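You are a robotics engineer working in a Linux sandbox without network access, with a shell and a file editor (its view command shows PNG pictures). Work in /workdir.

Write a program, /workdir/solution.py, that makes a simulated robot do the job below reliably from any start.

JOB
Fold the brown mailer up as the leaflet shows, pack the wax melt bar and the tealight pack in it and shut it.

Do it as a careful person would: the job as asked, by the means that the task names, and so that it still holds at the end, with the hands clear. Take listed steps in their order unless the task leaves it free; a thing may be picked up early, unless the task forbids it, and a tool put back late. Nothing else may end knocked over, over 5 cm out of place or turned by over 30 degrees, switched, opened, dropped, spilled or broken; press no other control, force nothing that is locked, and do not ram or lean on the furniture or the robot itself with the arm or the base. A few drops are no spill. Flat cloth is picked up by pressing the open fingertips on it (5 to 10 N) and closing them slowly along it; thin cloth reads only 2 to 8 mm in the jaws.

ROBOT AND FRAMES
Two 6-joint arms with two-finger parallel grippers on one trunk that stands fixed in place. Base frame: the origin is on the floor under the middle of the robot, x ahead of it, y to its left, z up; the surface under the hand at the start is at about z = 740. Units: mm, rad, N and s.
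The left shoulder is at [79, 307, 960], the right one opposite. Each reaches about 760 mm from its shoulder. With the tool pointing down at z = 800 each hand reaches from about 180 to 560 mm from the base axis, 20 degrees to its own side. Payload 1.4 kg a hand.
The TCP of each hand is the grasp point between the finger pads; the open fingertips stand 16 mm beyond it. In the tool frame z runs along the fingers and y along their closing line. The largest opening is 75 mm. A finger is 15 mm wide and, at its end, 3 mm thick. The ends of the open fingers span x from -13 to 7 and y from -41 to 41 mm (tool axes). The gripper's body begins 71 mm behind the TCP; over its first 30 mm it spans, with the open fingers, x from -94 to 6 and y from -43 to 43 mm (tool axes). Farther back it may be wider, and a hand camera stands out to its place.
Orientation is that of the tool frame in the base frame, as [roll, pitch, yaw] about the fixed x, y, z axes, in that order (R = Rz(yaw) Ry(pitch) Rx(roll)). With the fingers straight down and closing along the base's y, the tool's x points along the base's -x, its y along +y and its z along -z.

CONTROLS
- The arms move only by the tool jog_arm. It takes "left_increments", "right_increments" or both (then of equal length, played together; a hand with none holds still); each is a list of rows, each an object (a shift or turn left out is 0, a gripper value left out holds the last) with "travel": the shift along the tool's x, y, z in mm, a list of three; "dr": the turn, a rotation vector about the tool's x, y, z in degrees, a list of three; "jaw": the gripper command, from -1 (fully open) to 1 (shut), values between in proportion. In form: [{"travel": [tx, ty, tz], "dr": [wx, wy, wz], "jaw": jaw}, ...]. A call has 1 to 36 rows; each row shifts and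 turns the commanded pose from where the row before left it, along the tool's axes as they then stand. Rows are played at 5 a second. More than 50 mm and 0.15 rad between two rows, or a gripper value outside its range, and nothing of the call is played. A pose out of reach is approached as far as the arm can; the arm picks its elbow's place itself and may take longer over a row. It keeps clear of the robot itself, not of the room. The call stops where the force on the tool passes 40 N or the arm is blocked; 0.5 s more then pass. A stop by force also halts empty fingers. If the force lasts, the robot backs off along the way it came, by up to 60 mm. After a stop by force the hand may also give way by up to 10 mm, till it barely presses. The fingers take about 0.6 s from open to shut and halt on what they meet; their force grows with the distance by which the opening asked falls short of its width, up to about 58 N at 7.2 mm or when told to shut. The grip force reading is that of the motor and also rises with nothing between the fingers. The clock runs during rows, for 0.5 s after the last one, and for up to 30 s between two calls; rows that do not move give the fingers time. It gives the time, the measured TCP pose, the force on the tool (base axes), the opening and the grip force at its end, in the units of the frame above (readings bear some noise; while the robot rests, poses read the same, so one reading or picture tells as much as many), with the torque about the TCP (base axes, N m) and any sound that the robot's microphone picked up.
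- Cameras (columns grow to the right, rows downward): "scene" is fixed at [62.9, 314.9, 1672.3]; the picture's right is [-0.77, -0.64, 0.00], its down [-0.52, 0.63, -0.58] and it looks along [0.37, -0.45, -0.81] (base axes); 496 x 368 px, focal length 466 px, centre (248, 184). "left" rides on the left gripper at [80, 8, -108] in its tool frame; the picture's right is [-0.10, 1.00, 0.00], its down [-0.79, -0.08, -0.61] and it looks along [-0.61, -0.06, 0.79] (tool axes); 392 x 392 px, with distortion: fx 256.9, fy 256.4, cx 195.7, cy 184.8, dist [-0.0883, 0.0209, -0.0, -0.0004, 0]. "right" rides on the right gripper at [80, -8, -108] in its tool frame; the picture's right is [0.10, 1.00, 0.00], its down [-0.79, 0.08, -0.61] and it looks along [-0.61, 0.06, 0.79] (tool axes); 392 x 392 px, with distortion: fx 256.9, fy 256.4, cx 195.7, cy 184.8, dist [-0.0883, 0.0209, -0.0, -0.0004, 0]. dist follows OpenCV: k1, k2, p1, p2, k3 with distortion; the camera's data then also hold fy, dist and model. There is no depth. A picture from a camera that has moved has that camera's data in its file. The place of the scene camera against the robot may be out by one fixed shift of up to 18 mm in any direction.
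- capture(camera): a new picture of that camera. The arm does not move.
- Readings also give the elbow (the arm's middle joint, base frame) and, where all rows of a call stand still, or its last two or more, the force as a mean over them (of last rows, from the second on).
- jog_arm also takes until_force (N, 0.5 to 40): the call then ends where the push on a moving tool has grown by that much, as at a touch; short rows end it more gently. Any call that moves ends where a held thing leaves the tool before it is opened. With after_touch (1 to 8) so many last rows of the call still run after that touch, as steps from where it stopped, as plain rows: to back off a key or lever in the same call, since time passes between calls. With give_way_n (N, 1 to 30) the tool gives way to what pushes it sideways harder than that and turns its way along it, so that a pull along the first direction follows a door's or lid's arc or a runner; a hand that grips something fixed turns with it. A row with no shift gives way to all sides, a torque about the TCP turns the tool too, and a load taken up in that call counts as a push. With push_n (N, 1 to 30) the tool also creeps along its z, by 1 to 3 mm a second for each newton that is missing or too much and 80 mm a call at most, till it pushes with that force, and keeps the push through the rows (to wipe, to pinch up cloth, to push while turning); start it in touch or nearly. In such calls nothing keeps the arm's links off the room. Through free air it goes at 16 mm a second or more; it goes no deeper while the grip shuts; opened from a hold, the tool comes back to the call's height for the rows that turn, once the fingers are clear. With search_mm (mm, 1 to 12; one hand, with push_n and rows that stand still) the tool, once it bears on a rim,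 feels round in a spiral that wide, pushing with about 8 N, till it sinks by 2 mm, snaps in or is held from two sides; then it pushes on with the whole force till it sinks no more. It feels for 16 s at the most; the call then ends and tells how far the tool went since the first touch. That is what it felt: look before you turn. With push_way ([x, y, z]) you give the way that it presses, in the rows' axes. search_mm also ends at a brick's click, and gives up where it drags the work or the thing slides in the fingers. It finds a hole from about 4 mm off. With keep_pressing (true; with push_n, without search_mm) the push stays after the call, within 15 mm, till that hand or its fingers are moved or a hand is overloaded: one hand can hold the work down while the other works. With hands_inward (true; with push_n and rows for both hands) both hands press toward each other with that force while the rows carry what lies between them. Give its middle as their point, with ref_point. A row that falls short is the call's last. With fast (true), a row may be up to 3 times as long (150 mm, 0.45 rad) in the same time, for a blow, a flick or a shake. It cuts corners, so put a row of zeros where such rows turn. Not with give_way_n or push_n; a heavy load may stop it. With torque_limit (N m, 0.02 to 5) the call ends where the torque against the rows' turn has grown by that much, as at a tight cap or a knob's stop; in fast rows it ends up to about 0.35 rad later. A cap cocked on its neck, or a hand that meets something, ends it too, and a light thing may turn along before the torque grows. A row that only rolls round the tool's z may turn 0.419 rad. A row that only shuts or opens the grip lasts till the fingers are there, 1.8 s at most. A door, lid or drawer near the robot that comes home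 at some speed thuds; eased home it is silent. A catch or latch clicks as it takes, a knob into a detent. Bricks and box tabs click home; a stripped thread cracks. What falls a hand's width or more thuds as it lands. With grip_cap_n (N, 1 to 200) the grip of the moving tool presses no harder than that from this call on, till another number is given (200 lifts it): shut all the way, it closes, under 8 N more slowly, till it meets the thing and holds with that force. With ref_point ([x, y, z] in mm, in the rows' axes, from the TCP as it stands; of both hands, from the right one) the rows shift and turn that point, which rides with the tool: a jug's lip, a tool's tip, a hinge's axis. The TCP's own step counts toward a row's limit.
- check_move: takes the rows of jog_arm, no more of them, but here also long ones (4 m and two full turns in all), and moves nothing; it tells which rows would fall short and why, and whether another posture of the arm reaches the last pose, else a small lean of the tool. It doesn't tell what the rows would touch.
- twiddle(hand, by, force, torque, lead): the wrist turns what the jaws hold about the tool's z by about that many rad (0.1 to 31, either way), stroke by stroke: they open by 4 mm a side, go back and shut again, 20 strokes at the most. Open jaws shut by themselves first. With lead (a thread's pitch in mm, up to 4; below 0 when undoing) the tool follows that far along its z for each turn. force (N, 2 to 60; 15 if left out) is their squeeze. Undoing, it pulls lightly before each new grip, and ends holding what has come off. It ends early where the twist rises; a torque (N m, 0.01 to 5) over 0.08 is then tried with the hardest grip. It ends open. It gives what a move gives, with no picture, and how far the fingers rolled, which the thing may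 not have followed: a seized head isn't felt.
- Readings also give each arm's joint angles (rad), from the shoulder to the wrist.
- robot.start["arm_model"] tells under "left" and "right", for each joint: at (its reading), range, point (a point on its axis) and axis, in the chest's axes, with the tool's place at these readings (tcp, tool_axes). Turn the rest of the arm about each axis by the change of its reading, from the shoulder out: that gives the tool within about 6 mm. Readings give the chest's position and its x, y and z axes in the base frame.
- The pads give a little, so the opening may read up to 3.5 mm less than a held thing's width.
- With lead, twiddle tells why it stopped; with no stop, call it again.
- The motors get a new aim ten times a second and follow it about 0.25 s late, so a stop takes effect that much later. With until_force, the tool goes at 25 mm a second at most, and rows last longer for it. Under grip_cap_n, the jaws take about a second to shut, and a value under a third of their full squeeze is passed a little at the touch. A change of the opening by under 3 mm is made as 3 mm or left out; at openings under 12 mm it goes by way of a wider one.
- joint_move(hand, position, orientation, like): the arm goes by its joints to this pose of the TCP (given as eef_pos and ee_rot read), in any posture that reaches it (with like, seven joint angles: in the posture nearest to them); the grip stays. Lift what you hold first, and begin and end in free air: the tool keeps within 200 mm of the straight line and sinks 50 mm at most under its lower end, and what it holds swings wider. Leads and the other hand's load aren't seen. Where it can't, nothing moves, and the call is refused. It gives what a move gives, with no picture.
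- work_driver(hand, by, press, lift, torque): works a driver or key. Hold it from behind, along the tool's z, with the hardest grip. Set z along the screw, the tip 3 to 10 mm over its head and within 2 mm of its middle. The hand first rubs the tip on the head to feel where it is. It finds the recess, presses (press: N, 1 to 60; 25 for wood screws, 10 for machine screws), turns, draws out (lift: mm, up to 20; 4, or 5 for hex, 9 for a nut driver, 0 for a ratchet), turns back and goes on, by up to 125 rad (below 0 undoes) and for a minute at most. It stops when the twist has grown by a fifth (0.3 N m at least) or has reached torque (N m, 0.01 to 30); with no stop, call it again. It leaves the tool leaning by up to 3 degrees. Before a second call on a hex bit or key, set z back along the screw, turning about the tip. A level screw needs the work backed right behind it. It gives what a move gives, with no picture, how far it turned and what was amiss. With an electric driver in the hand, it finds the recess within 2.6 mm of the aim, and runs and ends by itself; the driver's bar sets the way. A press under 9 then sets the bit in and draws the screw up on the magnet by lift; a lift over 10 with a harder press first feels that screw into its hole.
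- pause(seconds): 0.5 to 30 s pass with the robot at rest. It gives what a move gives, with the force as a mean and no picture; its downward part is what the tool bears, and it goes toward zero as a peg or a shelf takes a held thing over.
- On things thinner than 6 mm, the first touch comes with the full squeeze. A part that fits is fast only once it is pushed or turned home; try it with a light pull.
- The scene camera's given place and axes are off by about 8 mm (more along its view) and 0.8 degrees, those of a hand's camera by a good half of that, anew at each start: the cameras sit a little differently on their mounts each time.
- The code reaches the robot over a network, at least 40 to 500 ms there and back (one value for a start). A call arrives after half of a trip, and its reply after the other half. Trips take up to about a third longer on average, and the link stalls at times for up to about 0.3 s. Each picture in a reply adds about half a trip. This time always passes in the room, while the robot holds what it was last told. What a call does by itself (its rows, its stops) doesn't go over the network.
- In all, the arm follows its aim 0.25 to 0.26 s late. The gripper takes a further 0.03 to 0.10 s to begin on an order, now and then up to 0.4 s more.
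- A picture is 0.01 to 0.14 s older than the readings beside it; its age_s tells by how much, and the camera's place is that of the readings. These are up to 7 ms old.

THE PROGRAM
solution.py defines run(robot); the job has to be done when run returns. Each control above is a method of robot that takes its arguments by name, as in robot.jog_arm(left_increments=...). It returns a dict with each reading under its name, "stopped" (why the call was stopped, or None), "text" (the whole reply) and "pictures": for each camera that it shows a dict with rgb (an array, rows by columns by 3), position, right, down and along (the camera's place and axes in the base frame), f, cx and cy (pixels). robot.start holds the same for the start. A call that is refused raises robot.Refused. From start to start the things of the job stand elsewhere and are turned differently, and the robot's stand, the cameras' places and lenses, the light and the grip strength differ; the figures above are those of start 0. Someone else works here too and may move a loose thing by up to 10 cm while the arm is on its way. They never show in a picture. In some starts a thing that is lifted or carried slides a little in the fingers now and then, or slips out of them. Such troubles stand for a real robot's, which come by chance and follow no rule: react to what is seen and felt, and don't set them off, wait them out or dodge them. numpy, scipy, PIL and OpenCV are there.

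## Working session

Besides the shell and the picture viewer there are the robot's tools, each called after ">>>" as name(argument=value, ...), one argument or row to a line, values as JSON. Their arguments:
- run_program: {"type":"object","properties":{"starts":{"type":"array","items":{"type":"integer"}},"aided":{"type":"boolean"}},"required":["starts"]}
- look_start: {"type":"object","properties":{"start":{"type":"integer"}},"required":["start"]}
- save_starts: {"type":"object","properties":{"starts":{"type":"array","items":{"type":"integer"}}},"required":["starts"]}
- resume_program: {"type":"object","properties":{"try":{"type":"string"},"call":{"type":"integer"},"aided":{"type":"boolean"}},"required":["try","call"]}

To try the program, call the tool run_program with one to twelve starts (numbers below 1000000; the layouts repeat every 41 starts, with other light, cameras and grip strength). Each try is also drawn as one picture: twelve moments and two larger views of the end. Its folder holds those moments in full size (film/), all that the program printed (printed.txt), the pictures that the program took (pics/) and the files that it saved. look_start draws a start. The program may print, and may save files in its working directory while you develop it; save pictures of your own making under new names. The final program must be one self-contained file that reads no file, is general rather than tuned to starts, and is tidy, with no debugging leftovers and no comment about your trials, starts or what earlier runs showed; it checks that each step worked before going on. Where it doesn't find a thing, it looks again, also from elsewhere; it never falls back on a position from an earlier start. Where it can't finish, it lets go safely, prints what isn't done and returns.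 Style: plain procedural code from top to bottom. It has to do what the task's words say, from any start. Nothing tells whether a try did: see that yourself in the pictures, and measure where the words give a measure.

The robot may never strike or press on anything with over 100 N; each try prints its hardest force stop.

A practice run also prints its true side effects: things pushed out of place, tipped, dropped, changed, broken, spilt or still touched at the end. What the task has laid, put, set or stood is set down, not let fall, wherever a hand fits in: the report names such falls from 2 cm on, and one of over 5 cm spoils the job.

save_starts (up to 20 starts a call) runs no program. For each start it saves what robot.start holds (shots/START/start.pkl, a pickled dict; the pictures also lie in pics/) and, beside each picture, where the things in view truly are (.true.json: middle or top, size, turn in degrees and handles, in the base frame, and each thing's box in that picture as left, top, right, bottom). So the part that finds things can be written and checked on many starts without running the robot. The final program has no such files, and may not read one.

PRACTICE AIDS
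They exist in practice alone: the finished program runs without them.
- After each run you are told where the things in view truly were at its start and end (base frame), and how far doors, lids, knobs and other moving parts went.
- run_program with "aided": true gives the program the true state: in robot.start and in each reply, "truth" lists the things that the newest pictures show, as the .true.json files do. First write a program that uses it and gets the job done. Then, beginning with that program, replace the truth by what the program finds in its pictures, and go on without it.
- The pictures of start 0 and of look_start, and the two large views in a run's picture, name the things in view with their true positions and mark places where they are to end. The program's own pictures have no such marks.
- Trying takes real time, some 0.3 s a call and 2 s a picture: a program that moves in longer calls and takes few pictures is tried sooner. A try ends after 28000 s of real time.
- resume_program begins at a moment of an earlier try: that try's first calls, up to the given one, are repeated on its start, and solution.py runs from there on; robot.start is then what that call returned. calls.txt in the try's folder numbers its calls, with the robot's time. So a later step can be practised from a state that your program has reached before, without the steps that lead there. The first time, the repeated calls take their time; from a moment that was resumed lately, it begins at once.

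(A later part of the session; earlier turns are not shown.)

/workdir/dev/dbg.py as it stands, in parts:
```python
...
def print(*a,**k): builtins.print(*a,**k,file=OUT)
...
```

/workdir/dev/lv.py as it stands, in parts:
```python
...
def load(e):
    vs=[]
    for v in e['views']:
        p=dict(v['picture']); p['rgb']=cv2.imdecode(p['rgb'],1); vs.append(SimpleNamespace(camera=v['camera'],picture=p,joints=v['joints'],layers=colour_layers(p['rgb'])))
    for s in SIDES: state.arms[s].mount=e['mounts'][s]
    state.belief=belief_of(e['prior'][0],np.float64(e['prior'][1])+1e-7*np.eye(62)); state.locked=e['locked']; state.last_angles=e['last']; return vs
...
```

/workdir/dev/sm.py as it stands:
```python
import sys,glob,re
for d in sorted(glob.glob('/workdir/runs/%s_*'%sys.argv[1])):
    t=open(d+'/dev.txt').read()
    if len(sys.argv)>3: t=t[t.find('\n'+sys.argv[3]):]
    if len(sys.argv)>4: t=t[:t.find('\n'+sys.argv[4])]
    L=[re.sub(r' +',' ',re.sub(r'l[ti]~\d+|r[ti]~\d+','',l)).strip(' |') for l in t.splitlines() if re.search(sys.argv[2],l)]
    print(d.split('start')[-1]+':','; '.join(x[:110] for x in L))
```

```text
truly, at the start (base frame, mm): brown mailer middle [447.0, -92.0, 741.0], turned -76.0 degrees; wax melt bar middle [430.0, 258.0, 749.0], turned -83.0 degrees; brown mailer inside top [451.0, -91.0, 743.0], turned -76.0 degrees; tealight pack middle [428.0, -404.0, 749.0], turned -77.0 degrees; brown mailer right front ear middle [395.0, -217.0, 741.0], turned to -0.0 degrees (shut 90.0, open 0.0); brown mailer left front ear middle [341.0, -9.0, 741.0], turned to -0.0 degrees (shut 90.0, open 0.0); brown mailer left inner wall middle [399.0, 91.0, 741.0], turned to -0.0 degrees (shut 90.0, open 0.0); brown mailer front wall middle [367.0, -113.0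, 741.0], turned to 0.0 degrees (shut 90.0, open 0.0); brown mailer left wall top middle [408.0, 58.0, 741.0], turned to -0.0 degrees (shut 90.0, open 0.0); brown mailer left outer wall middle [417.0, 24.0, 741.0], turned to -0.0 degrees (shut 90.0, open 0.0); brown mailer right outer wall middle [477.0, -208.0, 741.0], turned to -0.0 degrees (shut 90.0, open 0.0); brown mailer right wall top middle [485.0, -242.0, 741.0], turned to -0.0 degrees (shut 90.0, open 0.0); brown mailer right inner wall middle [494.0, -275.0, 741.0], turned to -0.0 degrees (shut 90.0, open 0.0); brown mailer left back ear middle [499.0, 32.0, 741.0], turned to 0.0 degrees (shut 90.0, open 0.0); brown mailer right back ear middle [553.0, -176.0, 741.0], turned to 0.0 degrees (shut 90.0, open 0.0); brown mailer back wall middle [527.0, -71.0, 741.0], turned to -0.0 degrees (shut 90.0, open 0.0)
truly, at the end (base frame, mm): brown mailer right wall top middle [401.0, -126.0, 805.0], turned to 79.9 degrees (shut 90.0, open 0.0); brown mailer right lid wing middle [401.0, -115.0, 779.0], turned to 96.3 degrees (shut 90.0, open 0.0); brown mailer right outer wall middle [401.0, -129.0, 773.0], turned to 89.6 degrees (shut 90.0, open 0.0); brown mailer right inner wall middle [400.0, -122.0, 775.0], turned to 99.4 degrees (shut 90.0, open 0.0); brown mailer left wall top middle [390.0, 45.0, 805.0], turned to 79.7 degrees (shut 90.0, open 0.0); brown mailer lid middle [396.0, -40.0, 802.0], turned to 91.5 degrees (shut 90.0, open 0.0); brown mailer front wall middle [343.0, -44.0, 773.0], turned to 89.2 degrees (shut 90.0, open 0.0); brown mailer tuck flap middle [346.0, -43.0, 772.0], turned to 88.1 degrees (shut 90.0, open 0.0); brown mailer left outer wall middle [390.0, 48.0, 773.0], turned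 to 89.6 degrees (shut 90.0, open 0.0); brown mailer left inner wall middle [390.0, 41.0, 775.0], turned to 99.5 degrees (shut 90.0, open 0.0); brown mailer back wall middle [446.0, -37.0, 773.0], turned to 91.2 degrees (shut 90.0, open 0.0)
truly, parts that move: brown mailer right front ear turns from 90 (shut) to 0 (open) degrees: -0 at the start, -23.2 to 146.9 on the way, 89.5 at the end; brown mailer left front ear turns from 90 (shut) to 0 (open) degrees: -0 at the start, -23.2 to 140.7 on the way, 89.5 at the end; brown mailer left inner wall turns from 90 (shut) to 0 (open) degrees: -0 at the start, -0 to 111.1 on the way, 99.5 at the end; brown mailer front wall turns from 90 (shut) to 0 (open) degrees: 0 at the start, 0 to 144.9 on the way, 89.2 at the end; brown mailer left wall top turns from 90 (shut) to 0 (open) degrees: -0 at the start, -0 to 91.9 on the way, 79.7 at the end; brown mailer left outer wall turns from 90 (shut) to 0 (open) degrees: -0 at the start, -0 to 90.5 on the way, 89.6 at the end; brown mailer right outer wall turns from 90 (shut) to 0 (open) degrees: -0 at the start, -0 to 90.4 on the way, 89.6 at the end; brown mailer right wall top turns from 90 (shut) to 0 (open) degrees: -0 at the start, -0.1 to 99.1 on the way, 79.9 at the end
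END

start 17: the program ran to its end; ended at 800 s after 392 calls; force stops 0; side effects: none; picture: runs/103_start17/film.png
truly, at the start (base frame, mm): brown mailer middle [422.0, 88.0, 741.0], turned -120.0 degrees; wax melt bar middle [400.0, 350.0, 749.0], turned -104.0 degrees; brown mailer inside top [426.0, 86.0, 743.0], turned -120.0 degrees; tealight pack middle [404.0, -252.0, 749.0], turned -65.0 degrees; brown mailer right inner wall middle [329.0, -76.0, 741.0], turned to -0.0 degrees (shut 90.0, open 0.0); brown mailer right wall top middle [346.0, -46.0, 741.0], turned to -0.0 degrees (shut 90.0, open 0.0); brown mailer right front ear middle [298.0, 35.0, 741.0], turned to -0.0 degrees (shut 90.0, open 0.0); brown mailer right outer wall middle [363.0, -16.0, 741.0], turned to -0.0 degrees (shut 90.0, open 0.0); brown mailer right back ear middle [440.0, -45.0, 741.0], turned to 0.0 degrees (shut 90.0, open 0.0); brown mailer front wall middle [350.0, 129.0, 741.0], turned to 0.0 degrees (shut 90.0, open 0.0); lavender pane middle [553.0, 520.0, 807.0], turned -90.0 degrees; heather pane middle [553.0, 645.0, 807.0], turned -90.0 degrees; brown mailer back wall middle [495.0, 47.0, 741.0], turned to -0.0 degrees (shut 90.0, open 0.0); brown mailer right lid wing middle [516.0, -80.0, 741.0], turned to 0.0 degrees (shut 90.0, open 0.0); brown mailer lid middle [565.0, 7.0, 741.0], turned to -0.0 degrees (shut 90.0, open 0.0); brown mailer left front ear middle [404.0, 222.0, 741.0], turned to -0.0 degrees (shut 90.0, open 0.0)
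truly, at the end (base frame, mm): brown mailer right wall top middle [404.0, -113.0, 805.0], turned to 79.4 degrees (shut 90.0, open 0.0); brown mailer left wall top middle [390.0, 57.0, 805.0], turned to 80.5 degrees (shut 90.0, open 0.0); brown mailer right outer wall middle [404.0, -116.0, 773.0], turned to 89.7 degrees (shut 90.0, open 0.0); brown mailer right lid wing middle [404.0, -102.0, 779.0], turned to 95.8 degrees (shut 90.0, open 0.0); brown mailer right inner wall middle [404.0, -109.0, 775.0], turned to 99.8 degrees (shut 90.0, open 0.0); brown mailer left outer wall middle [390.0, 60.0, 773.0], turned to 89.6 degrees (shut 90.0, open 0.0); brown mailer left inner wall middle [391.0, 53.0, 775.0], turned to 98.8 degrees (shut 90.0, open 0.0); brown mailer lid middle [397.0, -28.0, 802.0], turned to 91.5 degrees (shut 90.0, open 0.0); brown mailer front wall middle [345.0, -32.0, 773.0], turned to 89.2 degrees (shut 90.0, open 0.0); brown mailer tuck flap middle [348.0, -32.0, 772.0], turned to 88.1 degrees (shut 90.0, open 0.0); brown mailer back wall middle [448.0, -24.0, 773.0], turned to 91.2 degrees (shut 90.0, open 0.0)
truly, parts that move: brown mailer right inner wall turns from 90 (shut) to 0 (open) degrees: -0 at the start, -0.8 to 111.7 on the way, 99.8 at the end; brown mailer right wall top turns from 90 (shut) to 0 (open) degrees: -0 at the start, -0.7 to 98.9 on the way, 79.4 at the end; brown mailer right front ear turns from 90 (shut) to 0 (open) degrees: -0 at the start, -21.9 to 143.7 on the way, 89.5 at the end; brown mailer right outer wall turns from 90 (shut) to 0 (open) degrees: -0 at the start, -0 to 90.4 on the way, 89.7 at the end; brown mailer right back ear turns from 90 (shut) to 0 (open) degrees: 0 at the start, -0.8 to 140.6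 on the way, 89.5 at the end; brown mailer front wall turns from 90 (shut) to 0 (open) degrees: 0 at the start, 0 to 144.4 on the way, 89.2 at the end; brown mailer back wall turns from 90 (shut) to 0 (open) degrees: -0 at the start, -0 to 103.2 on the way, 91.2 at the end; brown mailer right lid wing turns from 90 (shut) to 0 (open) degrees: 0 at the start, 0 to 164.7 on the way, 95.8 at the end
END

start 18: the program ran to its end; ended at 1046 s after 479 calls; force stops 0; side effects: none; picture: runs/103_start18/film.png
truly, at the start (base frame, mm): brown mailer middle [410.0, -32.0, 741.0], turned -120.0 degrees; wax melt bar middle [465.0, 289.0, 749.0], turned -111.0 degrees; brown mailer inside top [414.0, -34.0, 743.0], turned -120.0 degrees; tealight pack middle [462.0, -363.0, 749.0], turned -89.0 degrees; brown mailer right outer wall middle [350.0, -136.0, 741.0], turned to -0.0 degrees (shut 90.0, open 0.0); brown mailer right wall top middle [333.0, -166.0, 741.0], turned to -0.0 degrees (shut 90.0, open 0.0); brown mailer right front ear middle [286.0, -85.0, 741.0], turned to -0.0 degrees (shut 90.0, open 0.0); brown mailer right inner wall middle [316.0, -196.0, 741.0], turned to -0.0 degrees (shut 90.0, open 0.0); brown mailer left front ear middle [393.0, 102.0, 741.0], turned to -0.0 degrees (shut 90.0, open 0.0); brown mailer front wall middle [338.0, 9.0, 741.0], turned to 0.0 degrees (shut 90.0, open 0.0); brown mailer right back ear middle [427.0, -166.0, 741.0], turned to 0.0 degrees (shut 90.0, open 0.0); brown mailer left outer wall middle [470.0, 72.0, 741.0], turned to -0.0 degrees (shut 90.0, open 0.0); brown mailer left wall top middle [487.0, 103.0, 741.0], turned to -0.0 degrees (shut 90.0, open 0.0); brown mailer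 back wall middle [482.0, -73.0, 741.0], turned to -0.0 degrees (shut 90.0, open 0.0); brown mailer left inner wall middle [504.0, 132.0, 741.0], turned to -0.0 degrees (shut 90.0, open 0.0); brown mailer right lid wing middle [503.0, -200.0, 741.0], turned to 0.0 degrees (shut 90.0, open 0.0)
truly, at the end (base frame, mm): brown mailer right wall top middle [402.0, -95.0, 805.0], turned to 79.9 degrees (shut 90.0, open 0.0); brown mailer left wall top middle [380.0, 74.0, 805.0], turned to 80.6 degrees (shut 90.0, open 0.0); brown mailer right outer wall middle [403.0, -99.0, 773.0], turned to 89.6 degrees (shut 90.0, open 0.0); brown mailer right inner wall middle [402.0, -92.0, 775.0], turned to 99.3 degrees (shut 90.0, open 0.0); brown mailer right lid wing middle [402.0, -84.0, 779.0], turned to 97.0 degrees (shut 90.0, open 0.0); brown mailer left outer wall middle [379.0, 77.0, 773.0], turned to 89.6 degrees (shut 90.0, open 0.0); brown mailer left inner wall middle [380.0, 70.0, 775.0], turned to 98.7 degrees (shut 90.0, open 0.0); brown mailer left lid wing middle [383.0, 60.0, 780.0], turned to 103.2 degrees (shut 90.0, open 0.0); brown mailer lid middle [391.0, -11.0, 802.0], turned to 91.5 degrees (shut 90.0, open 0.0); brown mailer front wall middle [340.0, -18.0, 773.0], turned to 89.2 degrees (shut 90.0, open 0.0); brown mailer tuck flap middle [343.0, -17.0, 772.0], turned to 88.1 degrees (shut 90.0, open 0.0); brown mailer back wall middle [442.0, -4.0, 773.0], turned to 91.2 degrees (shut 90.0, open 0.0); lavender pane middle [603.0, 470.0, 807.0], turned -90.0 degrees
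truly, parts that move: brown mailer right outer wall turns from 90 (shut) to 0 (open) degrees: -0 at the start, -0 to 90.4 on the way, 89.6 at the end; brown mailer right wall top turns from 90 (shut) to 0 (open) degrees: -0 at the start, -0.2 to 99.2 on the way, 79.9 at the end; brown mailer right front ear turns from 90 (shut) to 0 (open) degrees: -0 at the start, -27.9 to 143.4 on the way, 89.5 at the end; brown mailer right inner wall turns from 90 (shut) to 0 (open) degrees: -0 at the start, -0.2 to 110.8 on the way, 99.3 at the end; brown mailer left front ear turns from 90 (shut) to 0 (open) degrees: -0 at the start, -27.9 to 143 on the way, 89.5 at the end; brown mailer front wall turns from 90 (shut) to 0 (open) degrees: 0 at the start, 0 to 147 on the way, 89.2 at the end; brown mailer right back ear turns from 90 (shut) to 0 (open) degrees: 0 at the start, -2.1 to 145 on the way, 89.5 at the end; brown mailer left outer wall turns from 90 (shut) to 0 (open) degrees: -0 at the start, -0 to 90.4 on the way, 89.6 at the end
start_front_crease: the front panel does not stay folded
raise_front_wall: the front panel does not stay folded
pack_wax: the wax melt bar is not between the fingers
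END

start 19: the program ran to its end; ended at 1055 s after 438 calls; force stops 1, the hardest at 40 N; side effects: none; picture: runs/103_start19/film.png
truly, at the start (base frame, mm): brown mailer middle [368.0, 9.0, 741.0], turned -53.0 degrees; wax melt bar middle [342.0, 278.0, 749.0], turned -94.0 degrees; brown mailer inside top [372.0, 12.0, 743.0], turned -53.0 degrees; tealight pack middle [371.0, -387.0, 749.0], turned -97.0 degrees; brown mailer right front ear middle [368.0, -126.0, 741.0], turned to -0.0 degrees (shut 90.0, open 0.0); brown mailer right wall top middle [462.0, -114.0, 741.0], turned to -0.0 degrees (shut 90.0, open 0.0); brown mailer right outer wall middle [441.0, -87.0, 741.0], turned to -0.0 degrees (shut 90.0, open 0.0); brown mailer right inner wall middle [482.0, -142.0, 741.0], turned to -0.0 degrees (shut 90.0, open 0.0); brown mailer left wall top middle [275.0, 133.0, 741.0], turned to -0.0 degrees (shut 90.0, open 0.0); brown mailer left outer wall middle [296.0, 105.0, 741.0], turned to -0.0 degrees (shut 90.0, open 0.0); brown mailer front wall middle [302.0, -40.0, 741.0], turned to 0.0 degrees (shut 90.0, open 0.0); brown mailer left inner wall middle [255.0, 160.0, 741.0], turned to -0.0 degrees (shut 90.0, open 0.0); brown mailer left front ear middle [239.0, 46.0, 741.0], turned to -0.0 degrees (shut 90.0, open 0.0); brown mailer left back ear middle [369.0, 144.0, 741.0], turned to 0.0 degrees (shut 90.0, open 0.0); brown mailer right back ear middle [498.0, -28.0, 741.0], turned to 0.0 degrees (shut 90.0, open 0.0); brown mailer back wall middle [435.0, 59.0, 741.0], turned to -0.0 degrees (shut 90.0, open 0.0)
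truly, at the end (base frame, mm): brown mailer right wall top middle [408.0, -94.0, 805.0], turned to 79.5 degrees (shut 90.0, open 0.0); brown mailer left wall top middle [390.0, 75.0, 805.0], turned to 81.2 degrees (shut 90.0, open 0.0); brown mailer right outer wall middle [408.0, -97.0, 773.0], turned to 89.7 degrees (shut 90.0, open 0.0); brown mailer right inner wall middle [407.0, -90.0, 775.0], turned to 99.8 degrees (shut 90.0, open 0.0); brown mailer right lid wing middle [408.0, -82.0, 779.0], turned to 98.2 degrees (shut 90.0, open 0.0); brown mailer left outer wall middle [390.0, 79.0, 773.0], turned to 89.6 degrees (shut 90.0, open 0.0); brown mailer left inner wall middle [390.0, 72.0, 775.0], turned to 98.1 degrees (shut 90.0, open 0.0); brown mailer left lid wing middle [393.0, 62.0, 780.0], turned to 103.2 degrees (shut 90.0, open 0.0); brown mailer lid middle [399.0, -9.0, 802.0], turned to 91.5 degrees (shut 90.0, open 0.0); brown mailer front wall middle [347.0, -15.0, 773.0], turned to 89.2 degrees (shut 90.0, open 0.0); brown mailer tuck flap middle [350.0, -14.0, 772.0], turned to 88.1 degrees (shut 90.0, open 0.0); brown mailer back wall middle [449.0, -4.0, 773.0], turned to 91.2 degrees (shut 90.0, open 0.0); lavender pane middle [503.0, 422.0, 807.0], turned -90.0 degrees; heather pane middle [623.0, 420.0, 807.0], turned -90.0 degrees; heather pane middle [503.0, 545.0, 807.0], turned -90.0 degrees; mailer leaflet middle [722.0, -98.0, 873.0], turned -91.0 degrees
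truly, parts that move: brown mailer right front ear turns from 90 (shut) to 0 (open) degrees: -0 at the start, -24.1 to 143.8 on the way, 89.5 at the end; brown mailer right wall top turns from 90 (shut) to 0 (open) degrees: -0 at the start, -0.2 to 99.3 on the way, 79.5 at the end; brown mailer right outer wall turns from 90 (shut) to 0 (open) degrees: -0 at the start, -0 to 90.4 on the way, 89.7 at the end; brown mailer right inner wall turns from 90 (shut) to 0 (open) degrees: -0 at the start, -0.2 to 110.9 on the way, 99.8 at the end; brown mailer left wall top turns from 90 (shut) to 0 (open) degrees: -0 at the start, -0 to 95.1 on the way, 81.2 at the end; brown mailer left outer wall turns from 90 (shut) to 0 (open) degrees: -0 at the start, -0 to 90.4 on the way, 89.6 at the end; brown mailer front wall turns from 90 (shut) to 0 (open) degrees: 0 at the start, 0 to 145.2 on the way, 89.2 at the end; brown mailer left inner wall turns from 90 (shut) to 0 (open) degrees: -0 at the start, -0 to 111 on the way, 98.1 at the end
crease_flap: the flap panel does not stay folded
END

start 21: the program ran to its end; ended at 804 s after 398 calls; force stops 0; side effects: none; picture: runs/103_start21/film.png
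truly, at the start (base frame, mm): brown mailer middle [488.0, -109.0, 741.0], turned -102.0 degrees; wax melt bar middle [520.0, 213.0, 749.0], turned -100.0 degrees; brown mailer inside top [491.0, -110.0, 743.0], turned -102.0 degrees; tealight pack middle [483.0, -423.0, 749.0], turned -128.0 degrees; brown mailer left front ear middle [430.0, 13.0, 741.0], turned to -0.0 degrees (shut 90.0, open 0.0); brown mailer front wall middle [407.0, -92.0, 741.0], turned to 0.0 degrees (shut 90.0, open 0.0); brown mailer left wall top middle [519.0, 43.0, 741.0], turned to -0.0 degrees (shut 90.0, open 0.0); brown mailer left inner wall middle [526.0, 76.0, 741.0], turned to -0.0 degrees (shut 90.0, open 0.0); brown mailer left outer wall middle [512.0, 9.0, 741.0], turned to -0.0 degrees (shut 90.0, open 0.0); brown mailer left back ear middle [589.0, -20.0, 741.0], turned to 0.0 degrees (shut 90.0, open 0.0); brown mailer right front ear middle [386.0, -197.0, 741.0], turned to -0.0 degrees (shut 90.0, open 0.0); brown mailer back wall middle [569.0, -126.0, 741.0], turned to -0.0 degrees (shut 90.0, open 0.0); brown mailer right inner wall middle [449.0, -294.0, 741.0], turned to -0.0 degrees (shut 90.0, open 0.0); brown mailer right outer wall middle [463.0, -226.0, 741.0], turned to -0.0 degrees (shut 90.0, open 0.0); brown mailer right wall top middle [456.0, -260.0, 741.0], turned to -0.0 degrees (shut 90.0, open 0.0); brown mailer left lid wing middle [669.0, -45.0, 741.0], turned to 0.0 degrees (shut 90.0, open 0.0)
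truly, at the end (base frame, mm): brown mailer right wall top middle [407.0, -105.0, 804.0], turned to 93.8 degrees (shut 90.0, open 0.0); brown mailer right outer wall middle [408.0, -108.0, 773.0], turned to 89.6 degrees (shut 90.0, open 0.0); brown mailer right lid wing middle [408.0, -94.0, 779.0], turned to 96.4 degrees (shut 90.0, open 0.0); brown mailer right inner wall middle [407.0, -101.0, 773.0], turned to 85.5 degrees (shut 90.0, open 0.0); brown mailer left wall top middle [396.0, 65.0, 804.0], turned to 92.6 degrees (shut 90.0, open 0.0); brown mailer left outer wall middle [396.0, 68.0, 773.0], turned to 89.6 degrees (shut 90.0, open 0.0); brown mailer lid middle [402.0, -20.0, 802.0], turned to 91.5 degrees (shut 90.0, open 0.0); brown mailer left inner wall middle [396.0, 61.0, 774.0], turned to 86.8 degrees (shut 90.0, open 0.0); brown mailer left lid wing middle [398.0, 52.0, 780.0], turned to 103.2 degrees (shut 90.0, open 0.0); brown mailer front wall middle [350.0, -24.0, 773.0], turned to 89.2 degrees (shut 90.0, open 0.0); brown mailer tuck flap middle [353.0, -23.0, 772.0], turned to 88.1 degrees (shut 90.0, open 0.0); brown mailer back wall middle [452.0, -17.0, 773.0], turned to 91.2 degrees (shut 90.0, open 0.0); lavender pane middle [653.0, 370.0, 807.0], turned -90.0 degrees
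truly, parts that move: brown mailer left front ear turns from 90 (shut) to 0 (open) degrees: -0 at the start, -20.9 to 139.3 on the way, 89.4 at the end; brown mailer front wall turns from 90 (shut) to 0 (open) degrees: 0 at the start, -0.1 to 144.1 on the way, 89.2 at the end; brown mailer left wall top turns from 90 (shut) to 0 (open) degrees: -0 at the start, -0 to 95 on the way, 92.6 at the end; brown mailer left inner wall turns from 90 (shut) to 0 (open) degrees: -0 at the start, -0 to 110.7 on the way, 86.8 at the end; brown mailer left outer wall turns from 90 (shut) to 0 (open) degrees: -0 at the start, -0.1 to 90.4 on the way, 89.6 at the end; brown mailer left back ear turns from 90 (shut) to 0 (open) degrees: 0 at the start, -0.7 to 138.2 on the way, 89.5 at the end; brown mailer right front ear turns from 90 (shut) to 0 (open) degrees: -0 at the start, -20.9 to 149.3 on the way, 89.4 at the end; brown mailer back wall turns from 90 (shut) to 0 (open) degrees: -0 at the start, -0 to 104.2 on the way, 91.2 at the end
END

start 23: the program ran to its end; ended at 819 s after 385 calls; force stops 1, the hardest at 40 N; side effects: none; picture: runs/103_start23/film.png
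truly, at the start (base frame, mm): brown mailer middle [364.0, -71.0, 741.0], turned -54.0 degrees; wax melt bar middle [387.0, 266.0, 749.0], turned -103.0 degrees; brown mailer inside top [367.0, -69.0, 743.0], turned -54.0 degrees; tealight pack middle [423.0, -386.0, 749.0], turned -104.0 degrees; brown mailer left back ear middle [367.0, 64.0, 741.0], turned to 0.0 degrees (shut 90.0, open 0.0); brown mailer left wall top middle [273.0, 54.0, 741.0], turned to -0.0 degrees (shut 90.0, open 0.0); brown mailer left outer wall middle [293.0, 26.0, 741.0], turned to -0.0 degrees (shut 90.0, open 0.0); brown mailer left inner wall middle [253.0, 81.0, 741.0], turned to -0.0 degrees (shut 90.0, open 0.0); brown mailer left lid wing middle [438.0, 107.0, 741.0], turned to 0.0 degrees (shut 90.0, open 0.0); brown mailer left front ear middle [235.0, -32.0, 741.0], turned to -0.0 degrees (shut 90.0, open 0.0); brown mailer back wall middle [431.0, -22.0, 741.0], turned to -0.0 degrees (shut 90.0, open 0.0); brown mailer lid middle [497.0, 26.0, 741.0], turned to -0.0 degrees (shut 90.0, open 0.0); brown mailer front wall middle [297.0, -120.0, 741.0], turned to 0.0 degrees (shut 90.0, open 0.0); brown mailer right front ear middle [361.0, -206.0, 741.0], turned to -0.0 degrees (shut 90.0, open 0.0); brown mailer right outer wall middle [435.0, -168.0, 741.0], turned to -0.0 degrees (shut 90.0, open 0.0); brown mailer tuck flap middle [560.0, 71.0, 741.0], turned to -0.0 degrees (shut 90.0, open 0.0)
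truly, at the end (base frame, mm): brown mailer right wall top middle [413.0, -115.0, 805.0], turned to 80.2 degrees (shut 90.0, open 0.0); brown mailer right outer wall middle [414.0, -119.0, 773.0], turned to 89.6 degrees (shut 90.0, open 0.0); brown mailer right lid wing middle [414.0, -104.0, 779.0], turned to 96.5 degrees (shut 90.0, open 0.0); brown mailer right inner wall middle [413.0, -112.0, 775.0], turned to 99.1 degrees (shut 90.0, open 0.0); brown mailer left wall top middle [393.0, 54.0, 805.0], turned to 79.8 degrees (shut 90.0, open 0.0); brown mailer lid middle [404.0, -31.0, 802.0], turned to 91.5 degrees (shut 90.0, open 0.0); brown mailer front wall middle [352.0, -37.0, 773.0], turned to 89.2 degrees (shut 90.0, open 0.0); brown mailer tuck flap middle [355.0, -36.0, 772.0], turned to 88.1 degrees (shut 90.0, open 0.0); brown mailer left outer wall middle [393.0, 57.0, 773.0], turned to 89.6 degrees (shut 90.0, open 0.0); brown mailer left inner wall middle [394.0, 50.0, 775.0], turned to 99.4 degrees (shut 90.0, open 0.0); brown mailer left lid wing middle [396.0, 41.0, 780.0], turned to 103.2 degrees (shut 90.0, open 0.0); brown mailer back wall middle [454.0, -25.0, 773.0], turned to 91.2 degrees (shut 90.0, open 0.0); lavender pane middle [553.0, 420.0, 807.0], turned -90.0 degrees; heather pane middle [673.0, 420.0, 807.0], turned -90.0 degrees
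truly, parts that move: brown mailer left back ear turns from 90 (shut) to 0 (open) degrees: 0 at the start, -2 to 140.4 on the way, 89.5 at the end; brown mailer left wall top turns from 90 (shut) to 0 (open) degrees: -0 at the start, -0 to 91.3 on the way, 79.8 at the end; brown mailer left outer wall turns from 90 (shut) to 0 (open) degrees: -0 at the start, -0 to 90.4 on the way, 89.6 at the end; brown mailer left inner wall turns from 90 (shut) to 0 (open) degrees: -0 at the start, -0 to 111 on the way, 99.4 at the end; brown mailer left lid wing turns from 90 (shut) to 0 (open) degrees: 0 at the start, 0 to 172 on the way, 103.2 at the end; brown mailer left front ear turns from 90 (shut) to 0 (open) degrees: -0 at the start, -27.9 to 139.1 on the way, 89.5 at the end; brown mailer back wall turns from 90 (shut) to 0 (open) degrees: -0 at the start, -0 to 101.7 on the way, 91.2 at the end; brown mailer lid turns from 90 (shut) to 0 (open) degrees: -0 at the start, -67.2 to 91.5 on the way, 91.5 at the end
END

start 24: the program ran to its end; ended at 865 s after 389 calls; force stops 0; side effects: none; picture: runs/103_start24/film.png
truly, at the start (base frame, mm): brown mailer middle [402.0, 56.0, 741.0], turned -108.0 degrees; wax melt bar middle [466.0, 329.0, 749.0], turned -111.0 degrees; brown mailer inside top [406.0, 55.0, 743.0], turned -108.0 degrees; tealight pack middle [423.0, -340.0, 749.0], turned -82.0 degrees; brown mailer right inner wall middle [343.0, -123.0, 741.0], turned to -0.0 degrees (shut 90.0, open 0.0); brown mailer right wall top middle [353.0, -91.0, 741.0], turned to -0.0 degrees (shut 90.0, open 0.0); brown mailer right outer wall middle [364.0, -58.0, 741.0], turned to -0.0 degrees (shut 90.0, open 0.0); brown mailer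 right front ear middle [291.0, -20.0, 741.0], turned to -0.0 degrees (shut 90.0, open 0.0); brown mailer right back ear middle [446.0, -72.0, 741.0], turned to 0.0 degrees (shut 90.0, open 0.0); brown mailer front wall middle [324.0, 82.0, 741.0], turned to 0.0 degrees (shut 90.0, open 0.0); brown mailer right lid wing middle [527.0, -91.0, 741.0], turned to 0.0 degrees (shut 90.0, open 0.0); brown mailer back wall middle [481.0, 30.0, 741.0], turned to -0.0 degrees (shut 90.0, open 0.0); brown mailer lid middle [558.0, 4.0, 741.0], turned to -0.0 degrees (shut 90.0, open 0.0); brown mailer left front ear middle [359.0, 184.0, 741.0], turned to -0.0 degrees (shut 90.0, open 0.0); lavender pane middle [603.0, 470.0, 807.0], turned -90.0 degrees; brown mailer left outer wall middle [440.0, 170.0, 741.0], turned to -0.0 degrees (shut 90.0, open 0.0)
truly, at the end (base frame, mm): brown mailer right wall top middle [405.0, -97.0, 805.0], turned to 79.9 degrees (shut 90.0, open 0.0); brown mailer left wall top middle [392.0, 73.0, 805.0], turned to 81.2 degrees (shut 90.0, open 0.0); brown mailer right outer wall middle [405.0, -100.0, 773.0], turned to 89.6 degrees (shut 90.0, open 0.0); brown mailer right inner wall middle [404.0, -93.0, 775.0], turned to 99.4 degrees (shut 90.0, open 0.0); brown mailer right lid wing middle [405.0, -86.0, 779.0], turned to 96.7 degrees (shut 90.0, open 0.0); brown mailer left outer wall middle [391.0, 76.0, 773.0], turned to 89.6 degrees (shut 90.0, open 0.0); brown mailer left inner wall middle [392.0, 69.0, 775.0], turned to 98.1 degrees (shut 90.0, open 0.0); brown mailer lid middle [398.0, -12.0, 802.0], turned to 91.5 degrees (shut 90.0, open 0.0); brown mailer front wall middle [346.0, -16.0, 773.0], turned to 89.2 degrees (shut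 90.0, open 0.0); brown mailer tuck flap middle [349.0, -16.0, 772.0], turned to 88.1 degrees (shut 90.0, open 0.0); brown mailer back wall middle [449.0, -8.0, 773.0], turned to 91.2 degrees (shut 90.0, open 0.0); lavender pane middle [603.0, 470.0, 807.0], turned -90.0 degrees
truly, parts that move: brown mailer right inner wall turns from 90 (shut) to 0 (open) degrees: -0 at the start, -0 to 110.8 on the way, 99.4 at the end; brown mailer right wall top turns from 90 (shut) to 0 (open) degrees: -0 at the start, -0.1 to 99 on the way, 79.9 at the end; brown mailer right outer wall turns from 90 (shut) to 0 (open) degrees: -0 at the start, -0 to 90.4 on the way, 89.6 at the end; brown mailer right front ear turns from 90 (shut) to 0 (open) degrees: -0 at the start, -21.2 to 148 on the way, 89.5 at the end; brown mailer right back ear turns from 90 (shut) to 0 (open) degrees: 0 at the start, -5.9 to 139.6 on the way, 89.5 at the end; brown mailer front wall turns from 90 (shut) to 0 (open) degrees: 0 at the start, 0 to 144.2 on the way, 89.2 at the end; brown mailer right lid wing turns from 90 (shut) to 0 (open) degrees: 0 at the start, 0 to 163.2 on the way, 96.7 at the end; brown mailer back wall turns from 90 (shut) to 0 (open) degrees: -0 at the start, -0 to 101.7 on the way, 91.2 at the end
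END

start 25: the program ran to its end; ended at 825 s after 389 calls; force stops 0; side effects: none; picture: runs/103_start25/film.png
truly, at the start (base frame, mm): brown mailer middle [309.0, -109.0, 741.0], turned -101.0 degrees; wax melt bar middle [330.0, 231.0, 749.0], turned -105.0 degrees; brown mailer inside top [313.0, -110.0, 743.0], turned -101.0 degrees; tealight pack middle [375.0, -389.0, 749.0], turned -112.0 degrees; brown mailer left front ear middle [248.0, 11.0, 741.0], turned to -0.0 degrees (shut 90.0, open 0.0); brown mailer right back ear middle [369.0, -230.0, 741.0], turned to 0.0 degrees (shut 90.0, open 0.0); brown mailer left outer wall middle [331.0, 9.0, 741.0], turned to -0.0 degrees (shut 90.0, open 0.0); brown mailer left wall top middle [337.0, 43.0, 741.0], turned to -0.0 degrees (shut 90.0, open 0.0); brown mailer right wall top middle [281.0, -261.0, 741.0], turned to -0.0 degrees (shut 90.0, open 0.0); brown mailer left inner wall middle [344.0, 76.0, 741.0], turned to -0.0 degrees (shut 90.0, open 0.0); brown mailer right outer wall middle [287.0, -227.0, 741.0], turned to -0.0 degrees (shut 90.0, open 0.0); brown mailer right lid wing middle [452.0, -238.0, 741.0], turned to 0.0 degrees (shut 90.0, open 0.0); brown mailer right inner wall middle [274.0, -295.0, 741.0], turned to -0.0 degrees (shut 90.0, open 0.0); brown mailer front wall middle [228.0, -94.0, 741.0], turned to 0.0 degrees (shut 90.0, open 0.0); brown mailer back wall middle [391.0, -124.0, 741.0], turned to -0.0 degrees (shut 90.0, open 0.0); brown mailer left back ear middle [409.0, -18.0, 741.0], turned to 0.0 degrees (shut 90.0, open 0.0)
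truly, at the end (base frame, mm): brown mailer right wall top middle [405.0, -99.0, 805.0], turned to 79.9 degrees (shut 90.0, open 0.0); brown mailer left wall top middle [389.0, 71.0, 805.0], turned to 89.5 degrees (shut 90.0, open 0.0); brown mailer right outer wall middle [406.0, -102.0, 773.0], turned to 89.6 degrees (shut 90.0, open 0.0); brown mailer right inner wall middle [405.0, -95.0, 775.0], turned to 99.4 degrees (shut 90.0, open 0.0); brown mailer right lid wing middle [406.0, -88.0, 779.0], turned to 96.3 degrees (shut 90.0, open 0.0); brown mailer left outer wall middle [389.0, 74.0, 773.0], turned to 89.6 degrees (shut 90.0, open 0.0); brown mailer left inner wall middle [390.0, 67.0, 774.0], turned to 89.9 degrees (shut 90.0, open 0.0); brown mailer left lid wing middle [392.0, 58.0, 780.0], turned to 103.2 degrees (shut 90.0, open 0.0); brown mailer lid middle [398.0, -14.0, 802.0], turned to 91.5 degrees (shut 90.0, open 0.0); brown mailer front wall middle [346.0, -19.0, 773.0], turned to 89.2 degrees (shut 90.0, open 0.0); brown mailer tuck flap middle [349.0, -18.0, 772.0], turned to 88.1 degrees (shut 90.0, open 0.0); brown mailer back wall middle [448.0, -9.0, 773.0], turned to 91.2 degrees (shut 90.0, open 0.0); lavender pane middle [503.0, 420.0, 807.0], turned -90.0 degrees; heather pane middle [623.0, 420.0, 807.0], turned -90.0 degrees; heather pane middle [503.0, 545.0, 807.0], turned -90.0 degrees
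truly, parts that move: brown mailer left front ear turns from 90 (shut) to 0 (open) degrees: -0 at the start, -17.2 to 140.9 on the way, 89.4 at the end; brown mailer right back ear turns from 90 (shut) to 0 (open) degrees: 0 at the start, -1.8 to 137 on the way, 89.5 at the end; brown mailer left outer wall turns from 90 (shut) to 0 (open) degrees: -0 at the start, -0 to 90.6 on the way, 89.6 at the end; brown mailer left wall top turns from 90 (shut) to 0 (open) degrees: -0 at the start, -0 to 91.3 on the way, 89.5 at the end; brown mailer right wall top turns from 90 (shut) to 0 (open) degrees: -0 at the start, -0.1 to 99.2 on the way, 79.9 at the end; brown mailer left inner wall turns from 90 (shut) to 0 (open) degrees: -0 at the start, -0 to 111.8 on the way, 89.9 at the end; brown mailer right outer wall turns from 90 (shut) to 0 (open) degrees: -0 at the start, -0 to 90.4 on the way, 89.6 at the end; brown mailer right lid wing turns from 90 (shut) to 0 (open) degrees: 0 at the start, 0 to 161.7 on the way, 96.3 at the end
END

start 29: the program ran to its end; ended at 786 s after 369 calls; force stops 0; side effects: none; picture: runs/103_start29/film.png
truly, at the start (base frame, mm): brown mailer middle [351.0, -42.0, 741.0], turned -87.0 degrees; wax melt bar middle [404.0, 312.0, 749.0], turned -67.0 degrees; brown mailer inside top [355.0, -42.0, 743.0], turned -87.0 degrees; tealight pack middle [380.0, -339.0, 749.0], turned -90.0 degrees; brown mailer left outer wall middle [344.0, 78.0, 741.0], turned to -0.0 degrees (shut 90.0, open 0.0); brown mailer left wall top middle [342.0, 113.0, 741.0], turned to -0.0 degrees (shut 90.0, open 0.0); brown mailer left front ear middle [263.0, 61.0, 741.0], turned to -0.0 degrees (shut 90.0, open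 0.0); brown mailer left inner wall middle [340.0, 147.0, 741.0], turned to -0.0 degrees (shut 90.0, open 0.0); brown mailer left back ear middle [426.0, 70.0, 741.0], turned to 0.0 degrees (shut 90.0, open 0.0); brown mailer front wall middle [268.0, -46.0, 741.0], turned to 0.0 degrees (shut 90.0, open 0.0); brown mailer right front ear middle [275.0, -154.0, 741.0], turned to -0.0 degrees (shut 90.0, open 0.0); brown mailer back wall middle [434.0, -37.0, 741.0], turned to -0.0 degrees (shut 90.0, open 0.0); brown mailer right outer wall middle [358.0, -162.0, 741.0], turned to -0.0 degrees (shut 90.0, open 0.0); brown mailer right wall top middle [360.0, -196.0, 741.0], turned to -0.0 degrees (shut 90.0, open 0.0); brown mailer left lid wing middle [509.0, 68.0, 741.0], turned to 0.0 degrees (shut 90.0, open 0.0); brown mailer right inner wall middle [362.0, -230.0, 741.0], turned to -0.0 degrees (shut 90.0, open 0.0)
truly, at the end (base frame, mm): brown mailer right wall top middle [404.0, -95.0, 805.0], turned to 79.9 degrees (shut 90.0, open 0.0); brown mailer left wall top middle [385.0, 74.0, 805.0], turned to 80.0 degrees (shut 90.0, open 0.0); brown mailer right outer wall middle [404.0, -98.0, 773.0], turned to 89.6 degrees (shut 90.0, open 0.0); brown mailer right inner wall middle [403.0, -91.0, 775.0], turned to 99.3 degrees (shut 90.0, open 0.0); brown mailer right lid wing middle [404.0, -84.0, 779.0], turned to 96.9 degrees (shut 90.0, open 0.0); brown mailer left outer wall middle [385.0, 78.0, 773.0], turned to 89.6 degrees (shut 90.0, open 0.0); brown mailer left inner wall middle [385.0, 71.0, 775.0], turned to 99.3 degrees (shut 90.0, open 0.0); brown mailer left lid wing middle [388.0, 61.0, 780.0], turned to 103.1 degrees (shut 90.0, open 0.0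); brown mailer lid middle [395.0, -10.0, 802.0], turned to 91.5 degrees (shut 90.0, open 0.0); brown mailer front wall middle [343.0, -16.0, 773.0], turned to 89.2 degrees (shut 90.0, open 0.0); brown mailer tuck flap middle [346.0, -16.0, 772.0], turned to 88.1 degrees (shut 90.0, open 0.0); brown mailer back wall middle [445.0, -5.0, 773.0], turned to 91.2 degrees (shut 90.0, open 0.0); lavender pane middle [553.0, 470.0, 807.0], turned -90.0 degrees
truly, parts that move: brown mailer left outer wall turns from 90 (shut) to 0 (open) degrees: -0 at the start, -0 to 90.4 on the way, 89.6 at the end; brown mailer left wall top turns from 90 (shut) to 0 (open) degrees: -0 at the start, -0 to 93 on the way, 80 at the end; brown mailer left front ear turns from 90 (shut) to 0 (open) degrees: -0 at the start, -26.7 to 143.4 on the way, 89.5 at the end; brown mailer left inner wall turns from 90 (shut) to 0 (open) degrees: -0 at the start, -0 to 110.2 on the way, 99.3 at the end; brown mailer left back ear turns from 90 (shut) to 0 (open) degrees: 0 at the start, -1.5 to 144.5 on the way, 89.5 at the end; brown mailer front wall turns from 90 (shut) to 0 (open) degrees: 0 at the start, 0 to 146.2 on the way, 89.2 at the end; brown mailer right front ear turns from 90 (shut) to 0 (open) degrees: -0 at the start, -26.7 to 147.5 on the way, 89.5 at the end; brown mailer back wall turns from 90 (shut) to 0 (open) degrees: -0 at the start, -0 to 99.8 on the way, 91.2 at the end
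END
```

```bash
cd /workdir/dev; cat items.py; python3 items.py 103; python3 sm.py 103 'mount|TROUBLE|STOP|packed|slip'; cat > fin.py <<'EOF'
import sys,glob,pickle,re
for d in sorted(glob.glob('/workdir/runs/%s_*'%sys.argv[1])):
    M=pickle.load(open(d+'/marks.pkl','rb'))
    k='end' if 'end' in M else list(M)[-1]
    S=pickle.loads(M[k])[3]
    print(d.split('start')[-1],k,' '.join('%s=%.0f'%(''.join(w[0] for w in n.split()) if ' ' in n else n,t['now']) for n,t in sorted(S.items()) if 'now' in t and ('ear' in n or 'wing' in n or n in('lid','flap'))))
EOF
python3 - <<'EOF'
import sys
sys.argv=['x','103']
import numpy as np
from types import SimpleNamespace
exec(open('/workdir/dev/fin.py').read())
EOF
```

```text
import sys,pickle,glob,numpy as np
np.set_printoptions(precision=1,suppress=True,linewidth=200)
for d in sorted(glob.glob('/workdir/runs/%s_*'%sys.argv[1])):
    try: m=pickle.load(open(d+'/marks.pkl','rb'))
    except Exception: continue
    out=[d.split('_')[-1]]
    for k in ('pack_wax','fold_wings','shut_lid'):
        if k not in m: continue
        n,c,s,seen=pickle.loads(m[k]); b=seen['brown mailer']; a=np.radians(b['yaw']); R=np.array([[np.cos(a),-np.sin(a)],[np.sin(a),np.cos(a)]])
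        for it in ('tealight pack','wax melt bar'):
            if it not in seen: continue
            t=seen[it]; p=R.T@(np.array(t['centre'][:2])-b['centre'][:2])
            if abs(p[0])<80 and c-t['call']<12: out.append('%s %s %s z%.0f y%.0f'%(k[:6],it[:3],p,t['centre'][2]-740,(t['yaw']-b['yaw']+90)%180-90))
    print(' | '.join(out))
    print('    ',[l.strip() for l in open(d+'/dev.txt') if l.strip().startswith(('slip','packed'))])
start13 | pack_w tea [ 4.  -0.1] z12 y-1 | fold_w tea [ 4.  -0.1] z12 y-1 | fold_w wax [-1.  0.] z31 y1 | shut_l wax [-1.4 -4.9] z31 y-1
     ['slip 0.71 3.4', 'packed 0.76 [-1.9  0.3] true [-2.  2.]', 'packed 0.77 [ 2.  -1.7] true [ 4.  -0.1]', 'slip 0.7 1.5', 'packed 0.95 [-1.8 -1.5] true [-1.  0.]']
start14 | pack_w tea [ 2. -1.] z12 y-1 | fold_w tea [ 2. -1.] z12 y-1 | fold_w wax [-5.  -0.1] z31 y2 | shut_l wax [-4.7 -6.5] z31 y1
     ['slip 0.72 7.8', 'packed 0.86 [ 4.3 -1.8] true [ 2. -1.]', 'slip 0.66 -2.9', 'packed 0.93 [-4.8 -0.2] true [-5.  -0.1]']
start16 | pack_w tea [ 5.9 -2.3] z12 y0 | fold_w tea [ 6.  -1.2] z12 y0 | fold_w wax [-1.9  2.1] z31 y1 | shut_l tea [ 3.4 -7.3] z12 y-1 | shut_l wax [-3.4 -4.7] z31 y0
     ['slip 0.83 1.1', 'packed 0.81 [-0.8 -1.6] true [0. 0.]', 'packed 0.82 [ 5.1 -2. ] true [ 5.9 -2.3]', 'slip 0.89 -7.5', 'packed 0.93 [-8.5  0.7] true [-10.    1.3]', 'packed 0.93 [-0.5  2.4] true [-1.9  2.1]']
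start17 | pack_w tea [3.  0.9] z12 y0 | fold_w tea [ 3.  -0.1] z12 y0 | fold_w wax [0. 1.] z31 y1 | shut_l tea [ 2.4 -7.2] z12 y-2 | shut_l wax [-0.6 -7. ] z31 y0
     ['slip 0.74 2.4', 'packed 0.78 [-1.4  3.5] true [-0.1  5. ]', 'packed 0.8 [ 4.3 -1. ] true [3.  0.9]', 'slip 0.74 12.6', 'packed 0.95 [-1.5 -1.4] true [0. 1.]']
start18 | pack_w tea [ 3.  -0.1] z12 y-1 | fold_w tea [3.  0.9] z12 y-1 | fold_w wax [ 2.  -1.1] z31 y1 | shut_l tea [ 2.5 -5.3] z12 y-1 | shut_l wax [ 1.3 -7.2] z31 y1
     ['slip 0.77 6.7', 'packed 0.83 [ 2.6 -1.8] true [ 3.  -0.1]', 'packed 0.0 [99. 99.] true [-260.9   92.2]', 'slip 0.62 -1.1', 'packed 0.94 [ 1.3 -2.3] true [ 2.  -1.1]']
start19 | pack_w tea [6.  0.8] z12 y-1 | fold_w tea [6.  0.8] z12 y-1 | fold_w wax [ 4.  -0.1] z31 y1 | shut_l tea [ 5.7 -3.6] z12 y-2 | shut_l wax [ 3.5 -5.4] z31 y0
     ['slip 0.78 8.1', 'packed 0.85 [ 3.2 -0.1] true [6.  0.8]', 'slip 0.73 -6.7', 'packed 0.94 [-7.3  0.2] true [-6.   1.2]', 'packed 0.94 [ 4.3 -0.2] true [ 4.  -0.1]']
start21 | pack_w tea [5.  0.9] z12 y-1 | fold_w tea [5.  0.9] z12 y-1 | fold_w wax [-3.   0.1] z31 y0 | shut_l tea [ 5.8 -2.5] z12 y-2 | shut_l wax [-1.4 -4.9] z31 y0
     ['slip 0.76 7.6', 'packed 0.89 [6.9 1. ] true [5.  0.9]', 'slip 0.66 4.4', 'packed 0.94 [-1.6 -1.1] true [-3.   0.1]']
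start23 | pack_w tea [ 4.  -0.1] z12 y-3 | fold_w tea [ 4.  -0.1] z12 y-3 | fold_w wax [-3.9  3.1] z31 y1 | shut_l tea [ 3.5 -5.4] z12 y-4 | shut_l wax [-4.4 -3.6] z31 y0
     ['slip 0.79 5.4', 'packed 0.8 [ 2.8 -1.5] true [ 4.  -0.1]', 'slip 0.65 -5.7', 'packed 0.94 [-3.6  3.4] true [-3.9  3.1]']
start24 | pack_w tea [4.  0.9] z12 y0 | fold_w tea [4.  0.9] z12 y0 | fold_w wax [0.1 4. ] z31 y0 | shut_l wax [-0.1 -1. ] z31 y-1
     ['slip 0.81 3.9', 'packed 0.75 [ 0.8 -0.5] true [1. 1.]', 'packed 0.76 [ 2.8 -1. ] true [4.  0.9]', 'slip 0.78 12.4', 'packed 0.92 [0.2 3.8] true [0.1 4. ]']
start25 | pack_w tea [ 3.  -0.1] z12 y-2 | fold_w tea [ 3.  -0.1] z12 y-2 | fold_w wax [-3.9  4.1] z31 y0 | shut_l tea [ 3.5 -6.3] z12 y-3 | shut_l wax [-3.3 -3.7] z31 y-1
     ['slip 0.72 6.5', 'packed 0.81 [ 5.2 -0.7] true [ 3.  -0.1]', 'slip 0.63 6.4', 'packed 0.93 [-2.9  3.7] true [-3.9  4.1]']
start29 | pack_w tea [1. 2.] z12 y-1 | fold_w tea [1. 2.] z12 y-1 | fold_w wax [-3.9  3.1] z31 y0 | shut_l tea [-0.4 -5. ] z12 y-2 | shut_l wax [-5.3 -3.5] z31 y-1
     ['slip 0.73 5.5', 'packed 0.79 [3.1 1.5] true [1. 2.]', 'slip 0.67 -2.0', 'packed 0.95 [-5.6  3.1] true [-3.9  3.1]']
start41 | pack_w tea [ 5. -2.] z12 y1 | fold_w tea [ 5. -2.] z12 y1 | fold_w wax [-4.  1.] z31 y1 | shut_l tea [ 5.2 -9.5] z12 y0 | shut_l wax [-3.6 -6.7] z31 y0
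     ['packed 0.0 [99. 99.] true [354.  71.]', 'packed 0.0 [99. 99.] true [392. 144.]', 'slip 0.7 2.1', 'packed 0.88 [-1.5 -0. ] true [-2.  0.]', 'packed 0.83 [ 4.4 -2.2] true [ 5. -2.]', 'slip 0.7 -0.0', 'packed 0.94 [-2.4  0.7] true [-4.  1.]']
13: mount left 1.31; mount right 1.65; TROUBLE the flap panel does not stay folded; slip 0.71 3.4; packed 0.76 [-1.9 0.3] true [-2. 2.]; packed 0.77 [ 2. -1.7] true [ 4. -0.1]; slip 0.7 1.5; packed 0.95 [-1.8 -1.5] true [-1. 0.]
14: mount left 1.33; mount right 1.62; slip 0.72 7.8; packed 0.86 [ 4.3 -1.8] true [ 2. -1.]; slip 0.66 -2.9; packed 0.93 [-4.8 -0.2] true [-5. -0.1]
16: mount left 1.36; mount right 1.64; slip 0.83 1.1; packed 0.81 [-0.8 -1.6] true [0. 0.]; packed 0.82 [ 5.1 -2. ] true [ 5.9 -2.3]; slip 0.89 -7.5; packed 0.93 [-8.5 0.7] true [-10. 1.3]; packed 0.93 [-0.5 2.4] true [-1.9 2.1]
17: mount left 1.2; mount right 1.69; slip 0.74 2.4; packed 0.78 [-1.4 3.5] true [-0.1 5. ]; packed 0.8 [ 4.3 -1. ] true [3. 0.9]; slip 0.74 12.6; packed 0.95 [-1.5 -1.4] true [0. 1.]
18: mount left 1.37; mount right 1.56; TROUBLE the front panel does not stay folded; TROUBLE the front panel does not stay folded; slip 0.77 6.7; packed 0.83 [ 2.6 -1.8] true [ 3. -0.1]; STOP stopped in row 6 (left hand): the held thing left the tool; the commanded pose is now the measured one; TROUBLE the wax melt bar is not between the fingers; packed 0.0 [99. 99.] true [-260.9 92.2]; slip 0.62 -1.1; packed 0.94 [ 1.3 -2.3] true [ 2. -1.1]
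19: mount left 1.35; mount right 1.36; STOP stopped in row 10 (left hand): the force on the tool passed its limit at 40 N (the readings are from afte; TROUBLE the flap panel does not stay folded; slip 0.78 8.1; packed 0.85 [ 3.2 -0.1] true [6. 0.8]; slip 0.73 -6.7; packed 0.94 [-7.3 0.2] true [-6. 1.2]; packed 0.94 [ 4.3 -0.2] true [ 4. -0.1]
21: mount left 1.47; mount right 1.48; STOP left hand out of reach, approached as far as the arm can: row 12 (row 12: the arm would meet the robot's ; STOP left hand out of reach, approached as far as the arm can: row 1 (row 1: the arm would meet the robot's bo; STOP left hand out of reach, approached as far as the arm can: row 1 (row 1: the arm would meet the robot's bo; STOP left hand out of reach, approached as far as the arm can: row 1 (row 1: the arm would meet the robot's bo; slip 0.76 7.6; packed 0.89 [6.9 1. ] true [5. 0.9]; slip 0.66 4.4; packed 0.94 [-1.6 -1.1] true [-3. 0.1]
23: mount left 1.27; mount right 1.53; STOP stopped in row 11 (left hand): the force on the tool passed its limit at 40 N (the readings are from afte; slip 0.79 5.4; packed 0.8 [ 2.8 -1.5] true [ 4. -0.1]; slip 0.65 -5.7; packed 0.94 [-3.6 3.4] true [-3.9 3.1]
24: mount left 1.24; mount right 1.66; slip 0.81 3.9; packed 0.75 [ 0.8 -0.5] true [1. 1.]; packed 0.76 [ 2.8 -1. ] true [4. 0.9]; slip 0.78 12.4; packed 0.92 [0.2 3.8] true [0.1 4. ]
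25: mount left 1.44; mount right 1.53; slip 0.72 6.5; packed 0.81 [ 5.2 -0.7] true [ 3. -0.1]; slip 0.63 6.4; packed 0.93 [-2.9 3.7] true [-3.9 4.1]
29: mount left 1.15; mount right 1.59; slip 0.73 5.5; packed 0.79 [3.1 1.5] true [1. 2.]; slip 0.67 -2.0; packed 0.95 [-5.6 3.1] true [-3.9 3.1]
41: mount left 1.35; mount right 1.57; STOP stopped in row 6 (right hand): the held thing left the tool; the commanded pose is now the measured one; TROUBLE the tealight pack is not between the fingers; packed 0.0 [99. 99.] true [354. 71.]; TROUBLE the tealight pack is not between the fingers; packed 0.0 [99. 99.] true [392. 144.]; slip 0.7 2.1; packed 0.88 [-1.5 -0. ] true [-2. 0.]; packed 0.83 [ 4.4 -2.2] true [ 5. -2.]; slip 0.7 -0.0; packed 0.94 [-2.4 0.7] true [-4. 1.]
13 end flap=88 lbe=90 lfe=89 llw=103 lid=92 rbe=90 rfe=90 rlw=96
14 end flap=88 lbe=90 lfe=90 llw=103 lid=92 rbe=90 rfe=90 rlw=96
16 end flap=88 lbe=90 lfe=90 llw=103 lid=92 rbe=90 rfe=90 rlw=96
17 end flap=88 lbe=90 lfe=90 llw=103 lid=92 rbe=90 rfe=90 rlw=96
18 end flap=88 lbe=89 lfe=90 llw=103 lid=92 rbe=90 rfe=90 rlw=97
19 end flap=88 lbe=89 lfe=90 llw=103 lid=92 rbe=90 rfe=90 rlw=98
21 end flap=88 lbe=90 lfe=89 llw=103 lid=92 rbe=89 rfe=89 rlw=96
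23 end flap=88 lbe=90 lfe=90 llw=103 lid=92 rbe=90 rfe=90 rlw=96
24 end flap=88 lbe=90 lfe=90 llw=103 lid=92 rbe=90 rfe=90 rlw=97
25 end flap=88 lbe=90 lfe=89 llw=103 lid=92 rbe=90 rfe=90 rlw=96
29 end flap=88 lbe=90 lfe=90 llw=103 lid=92 rbe=90 rfe=90 rlw=97
41 end flap=88 lbe=90 lfe=90 llw=103 lid=92 rbe=90 rfe=90 rlw=97
```

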